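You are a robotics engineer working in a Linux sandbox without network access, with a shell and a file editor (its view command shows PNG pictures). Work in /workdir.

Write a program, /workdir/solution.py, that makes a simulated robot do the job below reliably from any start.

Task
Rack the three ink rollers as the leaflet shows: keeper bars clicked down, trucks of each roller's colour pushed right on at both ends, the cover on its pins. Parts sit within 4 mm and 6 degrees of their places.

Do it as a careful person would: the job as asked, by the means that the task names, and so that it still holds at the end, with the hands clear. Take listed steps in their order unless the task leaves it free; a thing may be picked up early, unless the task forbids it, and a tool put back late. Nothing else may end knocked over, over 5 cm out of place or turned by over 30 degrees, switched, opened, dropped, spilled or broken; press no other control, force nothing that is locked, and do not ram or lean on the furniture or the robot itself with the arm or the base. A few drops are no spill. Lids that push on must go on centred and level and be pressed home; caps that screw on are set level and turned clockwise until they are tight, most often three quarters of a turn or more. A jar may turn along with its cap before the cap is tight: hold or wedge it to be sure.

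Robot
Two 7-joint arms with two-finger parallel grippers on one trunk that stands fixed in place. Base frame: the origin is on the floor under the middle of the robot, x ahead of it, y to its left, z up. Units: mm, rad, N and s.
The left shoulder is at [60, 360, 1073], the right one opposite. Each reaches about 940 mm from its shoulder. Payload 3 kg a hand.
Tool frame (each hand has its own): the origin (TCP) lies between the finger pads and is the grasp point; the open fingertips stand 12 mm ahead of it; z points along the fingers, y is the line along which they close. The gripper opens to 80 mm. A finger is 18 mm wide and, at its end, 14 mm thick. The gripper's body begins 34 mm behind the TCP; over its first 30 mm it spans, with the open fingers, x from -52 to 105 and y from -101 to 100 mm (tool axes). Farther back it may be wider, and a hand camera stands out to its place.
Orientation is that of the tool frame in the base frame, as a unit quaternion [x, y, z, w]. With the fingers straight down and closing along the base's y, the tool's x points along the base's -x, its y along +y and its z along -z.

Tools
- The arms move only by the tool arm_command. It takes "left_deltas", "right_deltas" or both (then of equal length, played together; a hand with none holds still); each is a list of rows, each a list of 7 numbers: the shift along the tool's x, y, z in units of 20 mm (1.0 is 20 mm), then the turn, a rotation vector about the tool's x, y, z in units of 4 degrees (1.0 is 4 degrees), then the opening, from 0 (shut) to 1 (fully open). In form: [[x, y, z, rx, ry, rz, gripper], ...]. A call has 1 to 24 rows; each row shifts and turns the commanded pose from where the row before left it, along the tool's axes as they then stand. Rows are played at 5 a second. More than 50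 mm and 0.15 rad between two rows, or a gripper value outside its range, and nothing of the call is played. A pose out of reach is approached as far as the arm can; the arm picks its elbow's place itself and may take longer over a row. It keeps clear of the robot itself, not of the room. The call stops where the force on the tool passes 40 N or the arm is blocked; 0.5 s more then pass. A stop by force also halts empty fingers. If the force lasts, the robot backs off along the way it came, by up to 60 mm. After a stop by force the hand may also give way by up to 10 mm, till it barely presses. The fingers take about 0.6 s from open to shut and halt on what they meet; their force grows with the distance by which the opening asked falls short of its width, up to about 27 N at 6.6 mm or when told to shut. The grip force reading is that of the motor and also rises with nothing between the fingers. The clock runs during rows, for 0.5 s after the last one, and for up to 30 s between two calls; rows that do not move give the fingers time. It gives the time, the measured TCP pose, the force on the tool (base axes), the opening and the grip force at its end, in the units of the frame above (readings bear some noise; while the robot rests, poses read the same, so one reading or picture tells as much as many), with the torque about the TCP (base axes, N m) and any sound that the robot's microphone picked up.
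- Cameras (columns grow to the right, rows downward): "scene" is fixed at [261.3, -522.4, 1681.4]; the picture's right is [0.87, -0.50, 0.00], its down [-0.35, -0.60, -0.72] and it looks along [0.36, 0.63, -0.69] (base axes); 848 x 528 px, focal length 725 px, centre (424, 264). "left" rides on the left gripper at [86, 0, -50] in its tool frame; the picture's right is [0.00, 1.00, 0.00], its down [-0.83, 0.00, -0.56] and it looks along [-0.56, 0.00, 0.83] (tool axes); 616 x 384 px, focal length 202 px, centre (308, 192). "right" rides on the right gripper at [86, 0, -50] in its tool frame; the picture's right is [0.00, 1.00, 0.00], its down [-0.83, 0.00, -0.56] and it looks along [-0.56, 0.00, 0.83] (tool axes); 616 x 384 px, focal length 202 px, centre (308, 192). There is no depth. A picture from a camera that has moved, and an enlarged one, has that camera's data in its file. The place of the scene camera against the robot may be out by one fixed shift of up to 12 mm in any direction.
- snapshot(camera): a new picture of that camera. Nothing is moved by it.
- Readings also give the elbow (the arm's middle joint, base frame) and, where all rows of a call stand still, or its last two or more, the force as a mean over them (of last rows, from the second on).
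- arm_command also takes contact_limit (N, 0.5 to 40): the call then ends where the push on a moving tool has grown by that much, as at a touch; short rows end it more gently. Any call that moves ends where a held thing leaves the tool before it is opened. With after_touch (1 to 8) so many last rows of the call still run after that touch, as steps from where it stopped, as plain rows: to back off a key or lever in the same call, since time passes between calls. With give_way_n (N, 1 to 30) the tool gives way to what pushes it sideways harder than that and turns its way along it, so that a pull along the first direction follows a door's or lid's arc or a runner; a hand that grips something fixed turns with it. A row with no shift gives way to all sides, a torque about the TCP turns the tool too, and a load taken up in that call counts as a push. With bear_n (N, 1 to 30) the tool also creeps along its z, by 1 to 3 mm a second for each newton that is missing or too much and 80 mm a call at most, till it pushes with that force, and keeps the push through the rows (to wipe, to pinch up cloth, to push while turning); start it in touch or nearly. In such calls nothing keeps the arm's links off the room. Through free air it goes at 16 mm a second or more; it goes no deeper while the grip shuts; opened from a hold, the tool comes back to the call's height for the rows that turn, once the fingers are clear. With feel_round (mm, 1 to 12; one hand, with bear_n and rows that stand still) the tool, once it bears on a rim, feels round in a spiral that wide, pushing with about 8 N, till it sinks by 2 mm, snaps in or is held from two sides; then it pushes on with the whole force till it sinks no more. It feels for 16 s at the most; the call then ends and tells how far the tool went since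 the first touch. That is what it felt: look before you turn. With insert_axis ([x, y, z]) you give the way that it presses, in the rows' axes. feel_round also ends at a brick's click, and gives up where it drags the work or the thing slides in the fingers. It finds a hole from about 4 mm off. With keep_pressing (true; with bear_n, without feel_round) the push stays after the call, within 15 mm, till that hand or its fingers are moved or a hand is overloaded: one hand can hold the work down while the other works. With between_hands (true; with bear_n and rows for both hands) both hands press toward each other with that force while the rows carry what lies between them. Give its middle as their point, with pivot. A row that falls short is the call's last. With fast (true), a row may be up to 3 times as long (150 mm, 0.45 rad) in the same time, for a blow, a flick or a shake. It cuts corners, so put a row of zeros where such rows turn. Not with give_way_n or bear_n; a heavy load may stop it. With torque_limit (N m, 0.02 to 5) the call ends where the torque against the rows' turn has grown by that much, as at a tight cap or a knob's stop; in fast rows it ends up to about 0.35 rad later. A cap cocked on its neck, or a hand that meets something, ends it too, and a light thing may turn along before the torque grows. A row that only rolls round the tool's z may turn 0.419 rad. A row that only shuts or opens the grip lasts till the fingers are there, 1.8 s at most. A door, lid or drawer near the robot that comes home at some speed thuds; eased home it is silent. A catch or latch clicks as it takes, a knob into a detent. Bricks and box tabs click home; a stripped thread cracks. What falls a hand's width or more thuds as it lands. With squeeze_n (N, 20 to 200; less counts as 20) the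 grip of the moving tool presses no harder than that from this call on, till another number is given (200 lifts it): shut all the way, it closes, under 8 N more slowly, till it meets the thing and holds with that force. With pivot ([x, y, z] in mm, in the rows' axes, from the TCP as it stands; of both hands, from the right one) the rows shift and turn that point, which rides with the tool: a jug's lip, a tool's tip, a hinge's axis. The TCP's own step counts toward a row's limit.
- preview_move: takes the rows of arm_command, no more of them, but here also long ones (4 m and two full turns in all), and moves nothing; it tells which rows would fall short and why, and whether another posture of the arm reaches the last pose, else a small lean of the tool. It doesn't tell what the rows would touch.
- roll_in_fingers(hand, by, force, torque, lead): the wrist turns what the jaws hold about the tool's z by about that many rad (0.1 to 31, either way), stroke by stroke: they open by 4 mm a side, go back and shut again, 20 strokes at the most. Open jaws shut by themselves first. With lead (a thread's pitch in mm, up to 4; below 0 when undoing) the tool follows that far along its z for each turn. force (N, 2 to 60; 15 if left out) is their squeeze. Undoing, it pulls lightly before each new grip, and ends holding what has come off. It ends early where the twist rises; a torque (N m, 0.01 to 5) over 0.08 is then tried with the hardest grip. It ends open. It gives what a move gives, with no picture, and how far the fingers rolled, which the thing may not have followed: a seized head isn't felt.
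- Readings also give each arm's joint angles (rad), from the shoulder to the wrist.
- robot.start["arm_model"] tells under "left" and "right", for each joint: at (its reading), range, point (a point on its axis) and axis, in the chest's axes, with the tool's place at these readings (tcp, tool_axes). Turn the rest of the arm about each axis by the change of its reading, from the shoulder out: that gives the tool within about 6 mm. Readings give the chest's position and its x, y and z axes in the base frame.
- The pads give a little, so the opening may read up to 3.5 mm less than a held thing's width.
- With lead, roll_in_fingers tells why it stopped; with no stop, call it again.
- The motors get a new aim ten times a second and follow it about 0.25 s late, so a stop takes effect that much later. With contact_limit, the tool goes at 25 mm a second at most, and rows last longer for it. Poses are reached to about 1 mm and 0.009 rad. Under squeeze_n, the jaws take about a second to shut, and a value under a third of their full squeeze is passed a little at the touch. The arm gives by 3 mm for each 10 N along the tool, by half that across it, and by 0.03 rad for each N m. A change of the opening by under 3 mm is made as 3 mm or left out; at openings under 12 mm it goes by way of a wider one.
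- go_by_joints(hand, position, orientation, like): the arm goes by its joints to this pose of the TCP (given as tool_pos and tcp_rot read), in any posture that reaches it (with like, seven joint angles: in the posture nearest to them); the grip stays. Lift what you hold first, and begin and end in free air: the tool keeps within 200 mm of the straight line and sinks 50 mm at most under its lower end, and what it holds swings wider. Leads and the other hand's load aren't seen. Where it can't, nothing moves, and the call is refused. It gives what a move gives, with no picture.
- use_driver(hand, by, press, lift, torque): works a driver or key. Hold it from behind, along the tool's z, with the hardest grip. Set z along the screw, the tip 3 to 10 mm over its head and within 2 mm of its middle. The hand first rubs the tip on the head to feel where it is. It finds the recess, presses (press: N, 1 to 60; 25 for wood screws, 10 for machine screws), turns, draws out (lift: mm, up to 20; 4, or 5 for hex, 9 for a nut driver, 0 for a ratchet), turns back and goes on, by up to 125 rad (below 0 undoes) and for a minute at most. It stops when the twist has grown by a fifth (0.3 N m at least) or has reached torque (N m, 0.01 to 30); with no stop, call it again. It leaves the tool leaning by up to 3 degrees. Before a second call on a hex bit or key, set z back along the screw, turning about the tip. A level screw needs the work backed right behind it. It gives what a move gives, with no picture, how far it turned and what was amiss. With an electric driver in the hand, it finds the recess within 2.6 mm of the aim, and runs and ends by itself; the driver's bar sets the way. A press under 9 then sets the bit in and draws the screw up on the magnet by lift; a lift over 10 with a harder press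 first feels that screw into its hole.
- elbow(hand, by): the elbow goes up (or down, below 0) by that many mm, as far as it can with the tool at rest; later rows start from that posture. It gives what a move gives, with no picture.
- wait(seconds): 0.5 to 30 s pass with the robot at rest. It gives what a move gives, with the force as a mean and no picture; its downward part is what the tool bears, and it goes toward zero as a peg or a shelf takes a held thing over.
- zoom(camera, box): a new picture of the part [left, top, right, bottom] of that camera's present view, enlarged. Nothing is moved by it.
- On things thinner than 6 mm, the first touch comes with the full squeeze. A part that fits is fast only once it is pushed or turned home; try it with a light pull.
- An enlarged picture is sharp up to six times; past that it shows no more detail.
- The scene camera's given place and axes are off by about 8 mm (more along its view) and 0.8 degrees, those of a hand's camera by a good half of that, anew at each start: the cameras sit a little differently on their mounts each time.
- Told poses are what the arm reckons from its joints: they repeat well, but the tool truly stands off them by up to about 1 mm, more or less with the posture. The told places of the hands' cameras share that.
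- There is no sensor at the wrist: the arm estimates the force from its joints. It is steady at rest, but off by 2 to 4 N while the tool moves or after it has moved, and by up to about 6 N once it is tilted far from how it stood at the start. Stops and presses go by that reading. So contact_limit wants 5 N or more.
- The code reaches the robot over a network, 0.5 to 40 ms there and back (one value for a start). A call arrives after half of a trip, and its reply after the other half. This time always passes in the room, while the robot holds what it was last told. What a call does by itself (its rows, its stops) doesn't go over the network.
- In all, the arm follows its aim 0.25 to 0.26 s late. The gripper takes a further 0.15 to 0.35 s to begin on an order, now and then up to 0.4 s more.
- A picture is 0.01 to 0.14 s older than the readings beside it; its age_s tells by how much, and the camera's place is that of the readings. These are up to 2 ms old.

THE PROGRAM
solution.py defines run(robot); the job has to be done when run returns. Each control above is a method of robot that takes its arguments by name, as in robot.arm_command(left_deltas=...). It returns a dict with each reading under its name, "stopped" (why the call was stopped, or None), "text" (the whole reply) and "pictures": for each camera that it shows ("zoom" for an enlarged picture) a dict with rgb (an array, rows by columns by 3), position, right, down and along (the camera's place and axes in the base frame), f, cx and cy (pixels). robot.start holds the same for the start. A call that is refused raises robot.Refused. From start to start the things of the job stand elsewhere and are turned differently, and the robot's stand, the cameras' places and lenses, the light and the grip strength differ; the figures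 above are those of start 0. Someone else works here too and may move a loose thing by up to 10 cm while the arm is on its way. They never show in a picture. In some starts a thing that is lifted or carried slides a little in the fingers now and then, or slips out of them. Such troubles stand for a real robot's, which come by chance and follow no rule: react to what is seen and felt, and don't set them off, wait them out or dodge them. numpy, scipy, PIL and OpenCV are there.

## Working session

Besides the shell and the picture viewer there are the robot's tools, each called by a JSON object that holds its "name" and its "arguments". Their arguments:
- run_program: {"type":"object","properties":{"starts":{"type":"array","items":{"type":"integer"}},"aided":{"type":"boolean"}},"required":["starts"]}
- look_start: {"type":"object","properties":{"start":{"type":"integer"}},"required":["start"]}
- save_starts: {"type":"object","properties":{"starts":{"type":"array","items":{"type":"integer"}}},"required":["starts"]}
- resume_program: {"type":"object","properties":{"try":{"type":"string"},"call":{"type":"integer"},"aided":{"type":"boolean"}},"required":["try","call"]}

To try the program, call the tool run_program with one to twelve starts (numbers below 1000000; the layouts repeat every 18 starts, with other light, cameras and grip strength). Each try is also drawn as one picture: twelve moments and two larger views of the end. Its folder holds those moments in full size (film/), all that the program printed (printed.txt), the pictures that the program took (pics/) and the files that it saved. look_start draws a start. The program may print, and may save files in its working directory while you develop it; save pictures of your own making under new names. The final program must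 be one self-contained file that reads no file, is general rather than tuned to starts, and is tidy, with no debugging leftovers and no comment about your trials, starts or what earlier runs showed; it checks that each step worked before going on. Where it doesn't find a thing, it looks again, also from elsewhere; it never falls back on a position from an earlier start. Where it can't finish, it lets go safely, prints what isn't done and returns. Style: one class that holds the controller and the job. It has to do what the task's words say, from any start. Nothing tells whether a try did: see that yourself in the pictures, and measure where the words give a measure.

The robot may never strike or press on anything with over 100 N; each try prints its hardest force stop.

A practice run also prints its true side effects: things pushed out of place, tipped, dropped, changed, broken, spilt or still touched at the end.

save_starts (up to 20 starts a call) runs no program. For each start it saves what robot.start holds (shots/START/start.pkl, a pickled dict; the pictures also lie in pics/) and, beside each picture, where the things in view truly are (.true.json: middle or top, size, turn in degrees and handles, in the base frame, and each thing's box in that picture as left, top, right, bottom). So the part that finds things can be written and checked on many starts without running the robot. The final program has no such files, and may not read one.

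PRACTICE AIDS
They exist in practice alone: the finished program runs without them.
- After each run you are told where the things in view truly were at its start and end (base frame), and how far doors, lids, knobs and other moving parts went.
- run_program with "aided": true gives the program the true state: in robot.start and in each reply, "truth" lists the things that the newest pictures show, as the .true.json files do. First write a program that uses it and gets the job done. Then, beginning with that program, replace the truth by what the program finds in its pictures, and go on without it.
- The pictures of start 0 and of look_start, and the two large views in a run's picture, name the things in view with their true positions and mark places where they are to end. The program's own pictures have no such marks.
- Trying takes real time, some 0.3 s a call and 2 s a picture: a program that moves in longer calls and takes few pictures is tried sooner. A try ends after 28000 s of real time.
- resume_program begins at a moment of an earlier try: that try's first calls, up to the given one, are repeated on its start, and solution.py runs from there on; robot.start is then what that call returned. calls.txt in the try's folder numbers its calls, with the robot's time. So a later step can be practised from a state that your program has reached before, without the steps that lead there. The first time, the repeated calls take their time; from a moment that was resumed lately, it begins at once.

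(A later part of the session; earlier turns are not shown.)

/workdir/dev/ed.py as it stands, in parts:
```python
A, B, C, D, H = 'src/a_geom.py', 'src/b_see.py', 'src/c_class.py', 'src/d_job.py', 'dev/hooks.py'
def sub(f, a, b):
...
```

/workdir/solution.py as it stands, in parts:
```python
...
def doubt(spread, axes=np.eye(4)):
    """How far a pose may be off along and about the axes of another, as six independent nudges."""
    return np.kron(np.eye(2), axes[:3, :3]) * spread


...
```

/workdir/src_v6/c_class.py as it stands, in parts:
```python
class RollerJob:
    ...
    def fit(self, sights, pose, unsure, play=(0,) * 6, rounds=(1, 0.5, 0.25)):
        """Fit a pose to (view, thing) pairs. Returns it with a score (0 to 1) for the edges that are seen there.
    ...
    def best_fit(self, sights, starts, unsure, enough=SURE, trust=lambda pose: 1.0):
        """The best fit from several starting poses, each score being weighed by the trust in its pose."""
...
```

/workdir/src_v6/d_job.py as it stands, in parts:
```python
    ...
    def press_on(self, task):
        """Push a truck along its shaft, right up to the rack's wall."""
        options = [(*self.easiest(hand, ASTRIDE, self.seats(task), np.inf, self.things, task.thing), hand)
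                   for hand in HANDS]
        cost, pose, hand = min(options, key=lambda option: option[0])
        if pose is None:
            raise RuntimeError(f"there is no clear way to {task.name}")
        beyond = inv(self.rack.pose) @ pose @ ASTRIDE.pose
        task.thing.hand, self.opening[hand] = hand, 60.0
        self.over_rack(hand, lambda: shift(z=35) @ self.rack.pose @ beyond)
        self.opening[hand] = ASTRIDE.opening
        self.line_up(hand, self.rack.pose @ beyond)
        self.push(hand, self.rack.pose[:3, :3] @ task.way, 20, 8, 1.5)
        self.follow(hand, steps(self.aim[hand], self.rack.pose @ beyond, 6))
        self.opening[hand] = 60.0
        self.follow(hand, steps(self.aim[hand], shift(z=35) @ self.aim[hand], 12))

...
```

```bash
cd /workdir && sed -n 330,650p src/c_class.py
```

```text
            return carry(inv(thing.pose), self.cast(view, spot, thing.pose[2, 3] + height))[:2]

        base, (x, y) = self.board.pose[2, 3], seen_on(self.board, 20)
        if not (-390 < x < 260 and abs(y) < 620):
            return []
        if kind == "roller" and abs(x) < 50 and 184 < y < 364:
            return [base + 7]
        on_cover = [cover.pose[2, 3] + 3 for cover in self.loose("cover", "black")
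                    if kind != "cover" and (np.abs(seen_on(cover, 13)) < (80, 95)).all()]
        on_rails = [base + 7.5] if kind in ("roller", "cover") else []
        roofed = kind == "truck" and all(task.thing for task in self.tasks if task.kind == "roller")
        on_rack = [base + height for height in ((82,) if kind == "cover" else (45, 70) if roofed else (12, 45, 70))
                   if np.abs(seen_on(self.rack, height + 10)).max() < 100]
        return (on_cover or [self.ground(self.cast(view, spot, base + 10))] + on_rails) + on_rack

    def marked(self, view, thing, pose):
        """How plainly (0 to 1) the thing's marks show at this pose."""
        if thing.body.marks is None:
            return 1.0
        first, second = (carry(pose, points) for points in thing.body.marks)
        seen = ~self.hidden(view, first, thing) & ~self.hidden(view, second, thing)
        if seen.sum() < 4 or pose[2, 2] < -0.5:
            return 0.7
        first, second = (sample(view.tones, self.project(view, points[seen])[None])[0] for points in (first, second))
        usual = np.median(first - second, 0)
        return min(1.0, np.mean((first - second) @ usual > 5 * norm(usual)) / 0.8)

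    def sunk(self, thing, pose):
        """Whether the thing would be inside the rack, the board or the table at this pose."""
        points = carry(pose, thing.body.edges[:, :3])
        return clearance([self.rack], points, 0) < -3.5 or gaps(GROUND, carry(inv(self.board.pose), points)).min() < -5

    def guesses(self, view, thing, evidence, blob, top):
        """For each group of resting poses on this top, the one whose silhouette best matches the patch."""
        rows, columns = np.nonzero(blob)
        spot, middle = np.array([columns.mean(), rows.mean()]), np.vstack(thing.body.painted).mean(0)

        def resting(rest, pixel):
            centre = carry(rest, middle)
            return shift(*self.cast(view, pixel, top + centre[2]) - centre) @ rest

        rough = resting(RESTS[thing.kind][0][0], spot)
        depth = (inv(self.camera(view)) @ rough)[2, 3]
        area = fill(blob.shape, self.silhouette(view, rough, thing.body.painted)).sum()
        if not 30 < depth < 700 or not 0.25 * area < len(rows) < (2.4 if thing.kind == "truck" else 5) * area:
            return []
        zoom, margin = min(1.0, depth / view.f), 25 * view.f / depth
        low = np.maximum([columns.min() - margin, rows.min() - margin], 0).astype(int)
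        window = cv2.resize(evidence[low[1]:int(rows.max() + margin), low[0]:int(columns.max() + margin)],
                            None, fx=zoom, fy=zoom, interpolation=cv2.INTER_AREA)

        def match(rest):
            pixel, outlines = spot, self.silhouette(view, resting(rest, spot), thing.body.painted)
            for _ in range(3):
                pixel = pixel + 0.65 * (spot - centroid(np.vstack(outlines)))
                outlines = self.silhouette(view, resting(rest, pixel), thing.body.painted)
            if np.ptp(np.vstack(outlines), axis=0).max() * zoom > 600:
                return 0.0, rough
            score, offset = best_match(window, [(spots - low + 0.5) * zoom - 0.5 for spots in outlines], 3)
            return score, resting(rest, pixel + offset / zoom)

        return [max(map(match, group), key=lambda guess: guess[0]) for group in RESTS[thing.kind]]

    def track(self, view, thing, guesses):
        """Fit a resting thing near the best of these (merit, pose) guesses. Returns the pose with its score."""
        eye, body, small = self.camera(view)[:3, 3], thing.body, thing.kind == "truck"
        slides = (0, 6, -6, 12, -12, 18, -18) if thing.kind in ("roller", "bar") else (0,)

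        def trust(pose):
            in_sight = 1 - self.hidden(view, carry(pose, body.edges[:, :3]), thing).mean()
            return min(1.0, 2 * in_sight) * self.marked(view, thing, pose) * (not self.sunk(thing, pose))

        def tilted(pose, tilt):
            """The pose, tilted with its foot on the same top and its middle at the same place in the picture."""
            middle, moved = carry(pose, body.centres[0]), nudged(pose, np.r_[0, 0, 0, tilt])
            moved[:3, 3] += middle - carry(moved, body.centres[0])
            rise = carry(pose, body.points)[:, 2].min() - carry(moved, body.points)[:, 2].min()
            return shift(*(middle - eye) / (middle - eye)[2] * rise) @ moved

        def flat(pose):
            return [pose @ shift(y=slide) for slide in slides]

        def leaning(pose):
            axes = [np.cross(pose[:3, 1], UP)] + [pose[:3, 1]] * (thing.kind == "cover")
            if abs(pose[2, 1]) > 0.9:
                axes = [turn(z=yaw)[:3, 0] for yaw in (0, 90, 45, 135)]
            tilts = (18, -18, 36, -36) if small else (0, 8, -8, 16, -16, 24, -24, 32, -32)
            return [tilted(pose, tilt * axis) @ shift(y=y) for y, tilt, axis in product(slides[:3], tilts, axes)]

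        def rolled(pose):
            return [pose @ shift(0, y, 6) @ turn(y=roll) @ shift(z=-6)
                    for y, roll in product(slides[:3], sorted(range(-60, 61, 15), key=abs))]

        def best_of(starts, spread, options=guesses):
            fits = []
            for merit, pose in options:
                unsure, sight = doubt(spread), pose[:3, 3] - eye
                unsure[:3, 2] = sight / sight[2] * unsure[2, 2]
                fitted, score = self.best_fit([(view, thing)], starts(pose), unsure, trust=trust)
                fits.append(((merit + score) * (score > LEAST[thing.kind]), score, fitted))
            return max(fits, key=lambda fit: fit[:2])[:0:-1]

        best, score = best_of(flat, SPREADS[thing.kind])
        expected = thing.pose is not None or self.missing(thing.kind, thing.colour) > 0
        if expected and score < (FAIR if small else SURE):
            other = best_of(leaning, (2, 2, 5, 8, 8, 10) if small else (3, 3, 10, 4, 4, 3))
            if thing.kind == "bar" and other[1] < SURE:  # a bar that leans may rest on an edge
                other = max(other, best_of(rolled, (2, 2, 5, 4, 4, 2), [(0, other[0])]), key=lambda fit: fit[1])
            if other[1] > max(SURE if small else FAIR, score + 0.1):
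                return other
        return best, score

    def identify(self, view, thing, evidence, blob):
        """The pose of the thing that best explains a patch of its colour, if any does."""
        likely = []
        for rank, top in enumerate(self.tops(view, np.argwhere(blob).mean(0)[::-1], thing.kind)):
            guesses = self.guesses(view, thing, evidence, blob, top)
            least = max([0.7] + [match - 0.25 for match, _ in guesses])
            likely += [(match / 2 - 0.03 * rank, pose) for match, pose in guesses if match > least]
        if not likely:
            return None
        pose, score = self.track(view, thing, likely)
        # The shadows in the rack's corners look somewhat like black trucks.
        in_rack = np.abs(carry(inv(self.rack.pose), pose[:3, 3])[:2]).max() < 76
        shady = in_rack and (thing.kind, thing.colour) == ("truck", "black")
        return pose if score > LEAST[thing.kind] + 0.15 * shady else None

    def find(self, view, parts):
        """Add to the known things all others of these kinds and colours that the picture shows whole."""
        paints, size, found = paint_map(view, self.grey[view.hand]), view.rgb.shape[:2], []
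        fingers = [corners(solid) for solid in finger_solids(view.gap)]

        def filled(things):
            """The pixels that the fingers and these things fill."""
            outlines = self.silhouette(view, view.tool, fingers)
            for thing in things:
                ahead = carry(inv(self.camera(view)) @ thing.pose, thing.body.points)[:, 2] > 0
                if ahead.any() and thing.kind not in ("rack", "board"):
                    outlines += self.silhouette(view, thing.pose, thing.body.painted)
            return cv2.dilate(fill(size, outlines), np.ones((5, 5))) > 0

        for kind, colour in parts:
            untried = np.ones(size, bool)
            while True:
                unexplained = (paints == colour) & ~filled(t for t in self.things if t.colour in (colour, "pale"))
                count, labels, stats, _ = cv2.connectedComponentsWithStats(
                    cv2.morphologyEx((unexplained & untried).astype(np.uint8), cv2.MORPH_OPEN, np.ones((3, 3))))
                if count < 2 or stats[1:, 4].max() < 60:
                    break
                blob, thing = labels == 1 + stats[1:, 4].argmax(), make_thing(kind, colour, None)
                if not (blob[[0, -1]].any() or blob[:, [0, -1]].any()):
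                    evidence = np.where(unexplained, 1, filled(self.things) - 1.0).astype(np.float32)
                    thing.pose = self.identify(view, thing, evidence, blob)
                if thing.pose is not None:
                    found.append(thing)
                    self.things.append(thing)
                    self.clues = [clue for clue in self.clues if norm(clue - thing.pose[:3, 3]) > 30]
                if thing.pose is None or not (filled([thing]) & blob).any():
                    untried &= ~blob
        return found

    def forget(self, thing):
        self.things = without(self.things, thing)

    def lose(self, thing):
        """Note that the thing is no longer where it was thought to be."""
        self.forget(thing)
        self.clues.insert(0, thing.pose[:3, 3])
        self.mislaid.append(thing)
        self.held = None if self.held is thing else self.held

    def unseat(self, kind):
        """Count the seated parts of this kind as loose again, so that they are pushed home once more."""
        for task in self.tasks:
            if task.kind == kind and task.thing:
                task.thing.state, task.thing, task.done = "loose", None, False

    def contradicts(self, view, paints, thing):
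        """Whether the picture shows, from near by, that the thing isn't where it is thought to be."""
        centre = thing.body.centres[0]
        points = carry(thing.pose, centre + 0.65 * (skin(thing.body.solids[0], 5) - centre))
        seen = ~self.hidden(view, points, thing)
        columns, rows = np.rint(self.project(view, points[seen])).astype(int).T
        shown = paints[rows, columns]
        if seen.mean() < 0.5 or distance(thing.pose, self.camera(view)) > 240 or np.mean(shown == thing.colour) > 0.55:
            return False
        return np.isin(shown, ("red", "blue")).mean() > 0.7 or self.track(view, thing, [(0, thing.pose)])[1] < FAIR

    def refresh(self, view):
        """Drop the loose things that the picture contradicts, and add those that are new in it."""
        paints = paint_map(view, self.grey[view.hand])
        for thing in list(self.things):
            if thing.state == "loose" and self.contradicts(view, paints, thing):
                self.lose(thing)
        return self.find(view, [part for part in PARTS if self.missing(*part) or self.loose(*part)])

    def missing(self, kind, colour):
        """How many parts of this kind and colour are still wanted, beyond those that are known."""
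        wanted = sum((task.kind, task.colour, task.thing) == (kind, colour, None) for task in self.tasks)
        return wanted - len(self.loose(kind, colour))

    def loose(self, kind, colour):
        return [t for t in self.things if (t.kind, t.colour, t.state) == (kind, colour, "loose")]

    def within_reach(self, hand, pose):
        """The pose, drawn toward the shoulder and turned till the arm is at ease in it."""
        inward = (self.shoulder[hand] - pose[:3, 3]) * (1, 1, 0)
        poses = (shift(*inward / norm(inward) * back) @ pose @ turn(z=twist)
                 for twist in (0, 30, -30, 60, -60) for back in range(0, 400, 20))
        ease = 3 + angle(-UP, pose[:3, 2]) / 4
        return next((near for near in poses if self.strain(hand, near) < ease), PARK[hand])

    def survey(self, point, yaw=0.0):
        """Look down on the point with the nearer hand, and note the loose parts round it."""
        hand, height = HANDS[int(point[1] < 0)], self.board.pose[2, 3]
        self.opening[hand] = 80.0
        self.travel(hand, self.within_reach(
            hand, shift(*point[:2], height + 240) @ turn(z=yaw if hand == "right" else -yaw) @ DOWN))
        self.refresh(self.look(hand, cube((*point[:2], height + 10), (165, 165, 20))))

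    def search(self, kind, colour):
        """Look for a missing part where things were last lost, then all over the board and round it."""
        places, missing = carry(self.board.pose, [(x, y, 0) for x, y in SWEEP]), self.missing(kind, colour)
        for yaw, point in [*product((0, 90, -90), self.clues[:3]), *product((0, 80), places)]:
            if 0 < missing <= self.missing(kind, colour):
                self.survey(point, yaw)

    # ------------------------------------------------------------ getting ready

    def find_rack(self):
        """Look for the rack from high up, at one place after another. Returns the view that shows it."""
        self.opening["left"], rack = 80.0, make_thing("rack", "pale", None, "fixed")
        for x, y in LOOKOUTS:
            self.travel("left", shift(x, y, BENCH + 300) @ DOWN)
            view = self.look("left")
            places = np.array(around(shift(x + 70, y, BENCH), (180, 240), 6))
            for yaw, height in product(sorted(range(-30, 31, 5), key=abs), (0, -25, 25)):
                starts = self.scan(view, shift(z=height) @ places @ turn(z=yaw))
                rack.pose, score = self.best_fit([(view, rack)], starts, doubt((8, 8, 10, 0.3, 0.3, 2)))
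                if score > 0.42:
                    self.things, self.rack = [rack], rack
                    return view
        raise RuntimeError("the rack isn't to be seen")

    def look_at_rack(self, hand):
        return self.look(hand, carry(self.rack.pose, cube((0, 0, 40), (112, 122, 42))))

    def calibrate(self, hand):
        """Measure how the hand's camera sits, from its fingers and from several sides of the rack."""
        sights, fingers = [], []
        for x, y, z, yaw, self.opening[hand] in STATIONS[hand]:
            self.travel(hand, self.within_reach(hand, self.rack.pose @ shift(x, y, z) @ turn(z=yaw) @ DOWN))
            sights.append((self.look_at_rack(hand), self.rack))
            if len(fingers) < 2:
                view = self.look(hand, carry(self.tool(hand), cube((0, 0, 2), (16, self.gap(hand) / 2 + 28, 18))))
                fingers.append((view, view.fingers))
        mounts = []
        for guess in sorted(product(range(-16, 17, 4), range(-12, 13, 4), range(-14, 15, 7)), key=norm):
            self.mount[hand] = MOUNT @ shift(*guess)
            mounts.append((self.fit(fingers, np.eye(4), doubt(0), (2, 2, 3, 0.1, 0.1, 0.3))[1], self.mount[hand]))
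            if mounts[-1][0] > 0.7:
                break
        self.mount[hand] = max(mounts, key=lambda result: result[0])[1]
        starts = [shift(z=z) @ pose for pose in around(self.rack.pose, (20, 20), 10) for z in (0, -10, 10)]
        pose, score = self.best_fit(sights[:1], starts, doubt((5, 5, 4, 0.3, 0.3, 2)), 0.55)
        for _ in range(2):
            pose, score = self.fit(sights + fingers, pose, doubt((3, 3, 3, 0.1, 0.1, 0.5)),
                                   (1.5, 1.5, 1.5, 0.7, 0.7, 0.7), ())
        if min(self.fit([sight], pose, doubt(0), rounds=())[1] for sight in sights) < 0.5:
            raise RuntimeError(f"the {hand} camera's views of the rack don't agree")
        self.rack.pose = shift(*pose[:3, 3]) @ turn(z=rotation_of(pose)[2])

    def find_board(self, view):
        board = make_thing("board", "grey", None, "fixed")
        board.pose, score = self.best_fit([(view, board)], around(self.rack.pose @ shift(45), (100, 100), 20),
                                          doubt((8, 8, 0.5, 0.1, 0.1, 2)), 0.7)
        if score < 0.5:
            raise RuntimeError("the board isn't to be seen")
        self.board = board
        self.things.append(board)

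    def learn_grey(self, view):
        """Note how the board looks to this camera."""
        points = carry(self.board.pose, list(product(range(-140, 141, 10), range(-370, 371, 10), [0])))
        spots = self.project(view, points[~self.hidden(view, points, self.board)])
        self.grey[view.hand] = shade(sample(view.rgb, spots[None]), 65, 85)

    def read_leaflet(self):
        """The rollers' colours from front to rear, as the leaflet's second step draws them."""
        leaflet = make_thing("leaflet", "pale", None, "fixed")
        usual = self.board.pose @ shift(177, -25, -6)
        region = carry(usual, [(x, y, z) for x, z in ((-25, -15), (170, 280)) for y in (-300, 300)])
        for back, side in ((0, 0), (60, 60), (60, -60)):
            self.travel("left", self.within_reach("left", usual @ shift(-222 - back, side, 346) @ DOWN @ turn(y=-35)))
            view = self.look("left", region)
            starts = [pose @ turn(y=-60) for pose in around(usual, (20, 140), 20)]
            leaflet.pose, score = self.best_fit([(view, leaflet)], starts, doubt((8, 12, 3, 0.2, 3, 1.5)), 0.8)
            panel = carry(leaflet.pose, list(product(range(165, 246), range(95), [0])))
            order = ink_order(sample(view.rgb, self.project(view, panel).reshape(81, 95, 2)))
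            if score > 0.6 and order:
                self.things.append(leaflet)
                return order
        raise RuntimeError("the leaflet can't be read")

    def get_ready(self):
        """Find the rack, the board and the leaflet, and measure both cameras."""
        self.things = []
        view = self.find_rack()
        self.calibrate("left")
        self.find_board(view)
        self.learn_grey(view)
        order = self.read_leaflet()
        self.calibrate("right")
        self.learn_grey(self.look("right"))
        self.tasks = task_list(order)
```

```bash
cd /workdir && python3 - <<'E'
def sub(f,a,b):
    s=open(f).read(); assert s.count(a)==1,(a,s.count(a)); open(f,'w').write(s.replace(a,b))
sub('src/c_class.py',"""        pose, score = self.best_fit(sights[:1], starts, doubt((5, 5, 4, 0.3, 0.3, 2)), 0.55)
        for _ in range(2):
            pose, score = self.fit(sights + fingers, pose, doubt((3, 3, 3, 0.1, 0.1, 0.5)),
                                   (1.5, 1.5, 1.5, 0.7, 0.7, 0.7), ())
""","""        pose = self.best_fit(sights[:1], starts, doubt((5, 5, 4, 0.3, 0.3, 2)), 0.55)[0]
        for _ in range(2):
            pose = self.fit(sights + fingers, pose, doubt((3, 3, 3, 0.1, 0.1, 0.5)),
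                            (1.5, 1.5, 1.5, 0.7, 0.7, 0.7), ())[0]
""")
sub('src/d_job.py',"        cost, pose, hand = min(options,","        _, pose, hand = min(options,")
E
./mk.sh && awk 'length>120{print FILENAME": "FNR}' solution.py; md5sum solution.py; rm -rf src_v7; cp -r src src_v7; sed -n 296,592p solution.py
```

```text
1774 solution.py
a7ca920f2777b85e5785c8e91fcb29df  solution.py
# ---------------------------------------------------------------- pictures

MOUNT = shift(86.2, 0, -50.4) @ turn(z=90) @ turn(x=-34.2)  # a hand camera in its tool's frame
DRAWS = np.random.default_rng(0).normal(size=(1500, 6)) * np.linspace(0, 1.2, 1500)[:, None] ** 0.25


def make_view(picture, hand, tool, gap):
    rgb = np.asarray(picture["rgb"], np.float32)
    return Record(hand=hand, tool=tool, gap=gap, fingers=Record(body=hand_shape(gap), pose=tool),
                  rgb=rgb, tones=cv2.GaussianBlur(16 * np.sqrt(rgb + 4), (0, 0), 0.8), f=picture["f"],
                  centre=np.array([picture["cx"], picture["cy"]]) - 0.5, limits=np.array(rgb.shape[1::-1]))


def pixels(view, points):
    """Where points, given in the camera's frame, are in the picture."""
    return view.centre + view.f * points[..., :2] / np.maximum(points[..., 2:], 1.0)


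def sample(image, spots):
    spots = spots.astype(np.float32)
    return cv2.remap(image, spots[..., 0], spots[..., 1], cv2.INTER_LINEAR, borderMode=cv2.BORDER_REPLICATE)


def edge_profiles(view, spots, normals, reach):
    """The contrast across each expected edge, at offsets of half a pixel out to the reach."""
    offsets = np.arange(-reach - 0.5, reach + 0.6, 0.5)
    across = spots[:, None] + offsets[:, None] * normals[:, None]
    along = (normals[:, ::-1] * (-1, 1))[:, None]
    tones = sum(sample(view.tones, across + step * along) for step in (-2, 0, 2)) / 3
    return offsets[1:-1], norm(tones[:, 2:] - tones[:, :-2], axis=2)


def nearest_edges(offsets, contrast, width):
    """The offset and the contrast of the likeliest edge in each profile."""
    middle = contrast[:, 1:-1]
    peaks = (middle >= contrast[:, :-2]) & (middle > contrast[:, 2:]) & (middle > 2.0)
    merit = peaks * np.minimum(middle, 12) * np.exp(-0.5 * (offsets[1:-1] / width[:, None]) ** 2)
    rows, best = np.arange(len(merit)), merit.argmax(1) + 1
    before, peak, after = (contrast[rows, best + step] for step in (-1, 0, 1))
    found = offsets[best] + 0.25 * (before - after) / np.minimum(before - 2 * peak + after, -1e-6)
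    seen = merit.max(1) > 0.01
    return np.where(seen, found, 0), seen * peak


def contrast_along(traces, offsets):
    """The contrast along the traced edges at these offsets, which is low where an edge does run that way."""
    splits = np.split(offsets, np.cumsum([len(t.spots) for t in traces]))
    return np.concatenate([edge_profiles(t.view, t.spots + offset[:, None] * t.normals, t.normals[:, ::-1] * (-1, 1),
                                         0)[1][:, 0] for t, offset in zip(traces, splits)])


# Mean and scatter of log(R / G), log(B / G) and log(G), all taken against the board's grey.
PAINTS = (("grey", (-0.005, 0.015, -0.1), (0.018, 0.025, 0.28)), ("grey", (0, -0.015, -0.9), (0.02, 0.04, 0.3)),
          ("wood", (0.19, -0.15, -0.4), (0.05, 0.08, 0.5)), ("wood", (0.27, -0.38, -1.2), (0.05, 0.08, 0.3)),
          ("pale", (0.05, -0.04, 0.42), (0.03, 0.04, 0.22)), ("pale", (0.01, 0.06, 0.5), (0.03, 0.04, 0.22)),
          ("black", (0.038, 0.08, -0.4), (0.018, 0.025, 0.25)), ("black", (0.062, 0.04, -0.85), (0.02, 0.035, 0.25)),
          ("black", (0.075, -0.01, -1.5), (0.03, 0.05, 0.35)), ("black", (0.17, -0.09, -1.65), (0.035, 0.07, 0.27)),
          ("green", (-0.08, -0.04, -0.35), (0.03, 0.03, 0.3)), ("brass", (0.23, -0.74, -0.05), (0.06, 0.12, 0.3)),
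          ("red", (0.95, -0.04, -0.65), (0.2, 0.1, 0.55)), ("blue", (-0.36, 0.5, -0.45), (0.1, 0.1, 0.45)))
INKS = ("black", "red", "blue")


def shade(rgb, low, high):
    """The typical colour of the pixels between two percentiles of brightness."""
    light = rgb.sum(2)
    return np.median(rgb[(light >= np.percentile(light, low)) & (light <= np.percentile(light, high))], 0)


def paint_map(view, grey):
    """For each pixel, the name of the nearest paint."""
    red, green, blue = np.log((cv2.GaussianBlur(view.rgb, (0, 0), 1.3) + 4) / (grey + 4)).transpose(2, 0, 1)
    tint = np.dstack([red - green, blue - green, green])
    misfit = [(((tint - mean) / scatter) ** 2).sum(2) / 2 + np.log(scatter).sum() for _, mean, scatter in PAINTS]
    return np.array([name for name, _, _ in PAINTS])[np.argmin(misfit, 0)]


def ink_order(panel):
    """The three inks in the order in which a drawing's rows show them, or None if one is missing."""
    red, green, blue = np.log((panel + 4) / (np.percentile(panel, 90, axis=(0, 1)) + 4)).transpose(2, 0, 1)
    masks = {"red": red - green > 0.5, "blue": blue - red > 0.5, "black": np.max([red, green, blue], 0) < -0.8}
    rows = {}
    for ink, mask in masks.items():
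        count, _, stats, centres = cv2.connectedComponentsWithStats(
            cv2.morphologyEx(mask.astype(np.uint8), cv2.MORPH_OPEN, np.ones((3, 3))))
        if count < 2 or stats[1:, 4].max() < 60:
            return None
        rows[ink] = centres[1 + stats[1:, 4].argmax(), 1]
    return sorted(INKS, key=rows.get)


def fill(size, outlines):
    """A mask of the convex hulls of these sets of pixels."""
    mask = np.zeros(size, np.uint8)
    for spots in outlines:
        cv2.fillConvexPoly(mask, cv2.convexHull(np.rint(8 * np.clip(spots, -5000, 5000)).astype(np.int32)), 1, shift=3)
    return mask


def centroid(spots):
    moments = cv2.moments(cv2.convexHull(spots.astype(np.float32)))
    return np.array([moments["m10"], moments["m01"]]) / max(moments["m00"], 1e-6)


def best_match(evidence, outlines, rim):
    """How well a silhouette matches the evidence (up to 1.5) at its best place, and the shift to there."""
    corner = np.vstack(outlines).min(0) - rim - 1
    inside = fill(np.ceil(np.vstack(outlines).max(0) - corner + rim + 2).astype(int)[::-1],
                  [spots - corner for spots in outlines])
    around = cv2.dilate(inside, np.ones((2 * rim + 1,) * 2)) - inside
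    template = (inside / inside.sum() - 0.5 * around / around.sum()).astype(np.float32)
    _, score, _, place = cv2.minMaxLoc(cv2.filter2D(evidence, -1, template, borderType=cv2.BORDER_CONSTANT))
    return score, place - np.array(template.shape[::-1]) // 2 - corner


def headings(rest, first, last, step):
    return [turn(z=yaw) @ rest for yaw in range(first, last, step)]


# The ways a thing can rest on a level top. One pose of each group is tried against its edges.
RESTS = {"roller": [headings(shift(z=14), 0, 180, 4)],
         "truck": [headings(shift(z=14), yaw, yaw + 30, 10) for yaw in range(0, 180, 30)] + [[shift(z=7) @ turn(x=90)]],
         "bar": [headings(shift(z=height) @ turn(y=roll) @ shift(z=-6), 0, 180, 3)
                 for roll, height in ((0, 6), (90, 7), (-90, 7), (180, 6))],
         "cover": [[turn(z=yaw)] for yaw in range(0, 180, 10)]}
PARTS = [("roller", ink) for ink in INKS] + [("cover", "black"), ("bar", "brass")] + [("truck", ink) for ink in INKS]


def make_thing(kind, colour, pose, state="loose"):
    return Record(kind=kind, colour=colour, pose=pose, state=state, body=SHAPES[kind])


def clearance(things, points, most):
    """How near the points come to any of the things, if that is less than the most."""
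    for thing in things:
        local = carry(inv(thing.pose), points)
        near = np.maximum(thing.body.low - local, local - thing.body.high).max(1) < most
        most = gaps(thing.body, local[near]).min(initial=most)
    return most


def without(things, thing):
    return [other for other in things if other is not thing]


BENCH = 750.0  # a bench's usual height, where the search for the rack begins
SPREADS = {"roller": (2.5, 2.5, 0.8, 0.7, 0.7, 2), "truck": (1.2, 1.2, 1, 2, 2, 10),
           "bar": (2, 2, 1, 0.5, 0.5, 1.5), "cover": (2, 2, 3, 0.5, 0.5, 4)}
# The scores of a fit that leaves no doubt, of one to act on, and of the poorest that counts as a sighting.
SURE, FAIR = 0.65, 0.5
LEAST = {"roller": 0.35, "truck": 0.45, "bar": 0.3, "cover": 0.4}


# ---------------------------------------------------------------- grasps

GRAZE = -1.5  # the least spare room with which a grasp is still tried by touch, while there is a choice
NO_PLAN = Record(cost=np.inf)
TIP = 12.0  # how far the fingertips stand ahead of the tool's origin
ACROSS = turn(z=-90) @ DOWN  # closing along a thing's x, with the camera toward its +y


def grasp(pose, opening, width, cost, final, snug=0.0):
    """A tool pose in a thing's frame, met from `snug` higher up its z. A `final` one can seat the thing."""
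    return Record(pose=pose, opening=opening, width=width, cost=cost, final=final, snug=snug)


def truck_grasps():
    """Over the rim, with the fingers kept back from the face that leads, or over the two faces."""
    grasps = [grasp(shift(z=4.5) @ DOWN, 26, 14, 8, False)]
    for pitch, side in product((0, 8, 16, 24, 30, 36, 43, 50, 65, 80, 90), (1, -1)):
        depth, tilt = min(4.5 + pitch / 10, 6), np.radians(pitch)
        offset = 9 * np.cos(tilt) + (TIP - depth) * np.sin(tilt) - 4.2
        pose = shift(y=side * offset) @ ACROSS @ turn(y=-side * pitch) @ shift(z=-depth)
        grasps.append(grasp(pose, 38, 27.6, pitch / 5, side > 0 and pitch < 30))
    return grasps


def bar_grasps():
    """By the pin, with a corner of the fingers on the bar's top, or by the body beside the pin."""
    by_pin = ((0, 9, 0, 0), (6, 8.5, 0, 2), (12, 7, 0, 4), (20, 5, 0, 7),
              (80, -2.8, 0, 3), (90, -4.5, 0, 5), (100, -5, 2.1, 20))
    grasps = [grasp(shift(side * corner, 0, 12 + out) @ DOWN @ turn(y=side * pitch) @ shift(9 * side, 0, -TIP),
                    22, 6, cost, pitch < 45, 3.0) for pitch, corner, out, cost in by_pin for side in (1, -1)]
    for roll, y, camera, pitch, slack in product((0, 90, 180), (-18, 18), (np.eye(4), FLIP), (0, 20), (12, 5)):
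        width = 12 if roll == 90 else 14
        pose = shift(0, y, 6) @ turn(y=roll) @ shift(z=9 + pitch / 8) @ ACROSS @ camera @ turn(y=pitch)
        grasps.append(grasp(pose, width + slack, width, 14 - slack + pitch / 4, False))
    return grasps


def roller_grasps():
    """By the middle or, where that is crowded, with the very ends of the fingers or nearer to one end."""
    return [grasp(shift(y=y) @ ACROSS @ turn(y=pitch) @ shift(z=-depth), opening, 27.8,
                  depth + abs(pitch) + (44 - opening) + abs(y) / 2, y == 0)
            for y, pitch in [(0, 0), (0, 12), (0, -12), (0, 25), (0, -25), (30, 0), (-30, 0), (55, 0), (-55, 0)]
            for depth, opening in ((0, 44), (3, 44), (3, 34), (7, 31))]


GRASPS = {"truck": truck_grasps(), "bar": bar_grasps(), "roller": roller_grasps(),
          "cover": [grasp(shift(z=20) @ turn(z=yaw) @ ACROSS @ turn(y=pitch), 48, 27.2, yaw / 10 + abs(pitch), True)
                    for pitch in (0, 12, -12) for yaw in (0, 90)]}
# Shut fingertips at a point, with their ends or, if they lean, with their lower edge.
SHUT_TIPS = [grasp(DOWN @ turn(y=pitch) @ shift(9 * np.sign(pitch), 0, -TIP), 0, 0, 0, False)
             for pitch in (0, 15, -15, 30, -30, 45, -45)]
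ASTRIDE = grasp(shift(y=32) @ ACROSS, 16, 0, 0, False)  # beyond a seated truck, a finger on each side of its shaft
# How far a thing may sit off its grasp, along and about the tool's axes.
PLAY = {"truck": (2, 0.3, 2, 0.5, 4, 0.7), "roller": (2, 0.3, 2, 0.5, 2, 0.5),
        "bar": (1.5, 0.3, 1.5, 1, 4, 2), "cover": (1.5, 0.3, 2, 1, 2, 4)}
# How far before its seat a thing is lined up, and for how much of the way it may catch on something.
ENTRY = {"roller": (28, 20), "bar": (12, 8), "truck": (33, 12), "cover": (12, 8)}
# The ways to put a thing down on the table, each with its cost. A tilted thing drops on to its foot when let go.
# A bar that has to stay on its side doesn't point its pin away from the robot: from there it can't be righted.
PUTS = {"roller": [(0, turn(z=yaw)) for yaw in (0, 90, 180, 270)],
        "cover": [(0, turn(z=yaw)) for yaw in (0, 180)],
        "truck": [(abs(tilt), turn(z=yaw) @ turn(x=tilt)) for tilt in (0, 8, -8, 16, -16) for yaw in (90, 270)]
        + [(70, turn(z=yaw) @ turn(x=face)) for face in (90, -90) for yaw in (0, 90, 180, 270)],
        "bar": [(abs(tilt) / 3, turn(z=yaw) @ turn(y=tilt))
                for tilt in (0, 20, -20, 35, -35) for yaw in (0, 90, 180, 270)]
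        + [(70 + abs(yaw) / 9, turn(z=yaw) @ turn(y=-90) @ end) for yaw in (0, 90, -90) for end in (np.eye(4), FLIP)]
        + [(140, turn(z=yaw) @ turn(y=180)) for yaw in (90, 270)]}


def spun(kind, pose):
    """The pose, and those that a round thing looks the same in when it is rolled about its axis."""
    spins = [0]
    if kind in ("roller", "truck"):
        spins = (0, 8, -8, 16, -16, 25, -25, 34, -34, 43, -43) if pose[2, 2] > 0.7 else range(0, 360, 15)
    return [pose @ turn(y=spin) for spin in spins]


def twins(kind, pose):
    """The poses in which a thing looks the same as in this one."""
    return spun(kind, pose) + spun(kind, pose @ FLIP)


def lean(pose):
    """The turn that takes straight down to the tool's z."""
    axis = np.cross(-UP, pose[:3, 2])
    return axis / (norm(axis) + 1e-9) * angle(-UP, pose[:3, 2])


def backed(pose, length):
    """The tool pose drawn back as steeply as it can go in the plane of its fingers."""
    way = UP - pose[2, 1] * pose[:3, 1]
    return shift(*way / norm(way) * length) @ pose


def steps(start, end, step):
    count = max(distance(start, end) / step, norm(rotation_of(inv(start) @ end)) / min(8, step), 1)
    return [blend(start, end, share) for share in np.linspace(0, 1, int(np.ceil(count)) + 1)[1:]]


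def cube(centre, half):
    return centre + np.array(half) * np.array(list(product((-1, 1), repeat=3)))


def bounds(body, pose, margin):
    return carry(pose, cube((body.low + body.high) / 2, (body.high - body.low) / 2 + margin))


def around(pose, reach, step):
    """Poses shifted about this one on a level grid, the nearest first."""
    grid = product(*(range(-r, r + 1, step) for r in reach))
    return [shift(*pose[:3, :3] @ (x, y, 0)) @ pose for x, y in sorted(grid, key=norm)]


# ---------------------------------------------------------------- the job

HANDS = ("left", "right")
PARK = {"left": shift(380, 450, BENCH + 280) @ DOWN, "right": shift(380, -450, BENCH + 280) @ DOWN}
LOOKOUTS = ((520, 180), (500, 0), (520, 380), (400, 150), (640, 200))
# Places to look down on, in the board's frame: first the board itself, then the table round it.
SWEEP = ((10, 270), (60, 0), (20, -250), (110, -200), (-80, -120), (-240, -250), (-240, 0), (-240, 250),
         (0, 460), (190, 340), (0, -460), (190, -340))
# Tool places over the rack (x, y, z, yaw, opening) from which a camera is measured.
STATIONS = {"left": ((0, 0, 170, 0, 80), (0, 40, 140, -90, 30), (0, 0, 170, -170, 80)),
            "right": ((-70, -80, 170, 0, 80), (-20, -100, 140, 90, 30))}
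# Free places on the table in front of the board, in the board's frame.
SPOTS = {"truck": [(-255, y) for y in (-130, -40, -220, 50, -310, 140)] + [(-335, y) for y in (-130, -40, -220, 50)],
         "other": [(-255, y) for y in (320, 230, 410, 140, 50, -130, -310)]}
# Sideways corrections for a thing that has caught on the way to its seat.
RETRIES = ((0, 0), (0, 0), (0, 1.3), (0, -1.3), (1.3, 0), (-1.3, 0))


def task_list(order):
    """The leaflet's steps, each with its part, its seat in the rack's frame, and the way that it goes in."""
    slots = list(zip(order, (-56, 0, 56)))
    sides = (("left", np.eye(4)), ("right", FLIP))
    tasks = [(f"the {ink} roller", "roller", ink, shift(x, 0, 56)) for ink, x in slots]
    tasks += [(f"the {side} keeper bar", "bar", "brass", facing @ shift(0, 83.5, 66) @ turn(z=90))
              for side, facing in sides]
    tasks += [(f"the {side} {ink} truck", "truck", ink, shift(x, 0, 56) @ facing @ shift(y=97.5))
              for side, facing in sides for ink, x in slots]
    tasks.append(("the cover", "cover", "black", shift(z=78)))
    return [Record(name=name, kind=kind, colour=colour, seat=seat, thing=None, done=False, tries=0,
                   way=-seat[:3, 1 if kind == "truck" else 2]) for name, kind, colour, seat in tasks]
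```

```bash
cd /workdir && md5sum solution.py && cat src/*.py | md5sum && tail -4 solution.py && ls runs | tail -4
```

```text
a7ca920f2777b85e5785c8e91fcb29df  solution.py
a7ca920f2777b85e5785c8e91fcb29df  -


def run(robot):
    RollerJob(robot).run()
047_start154
047_start155
047_start156
047_start157
```

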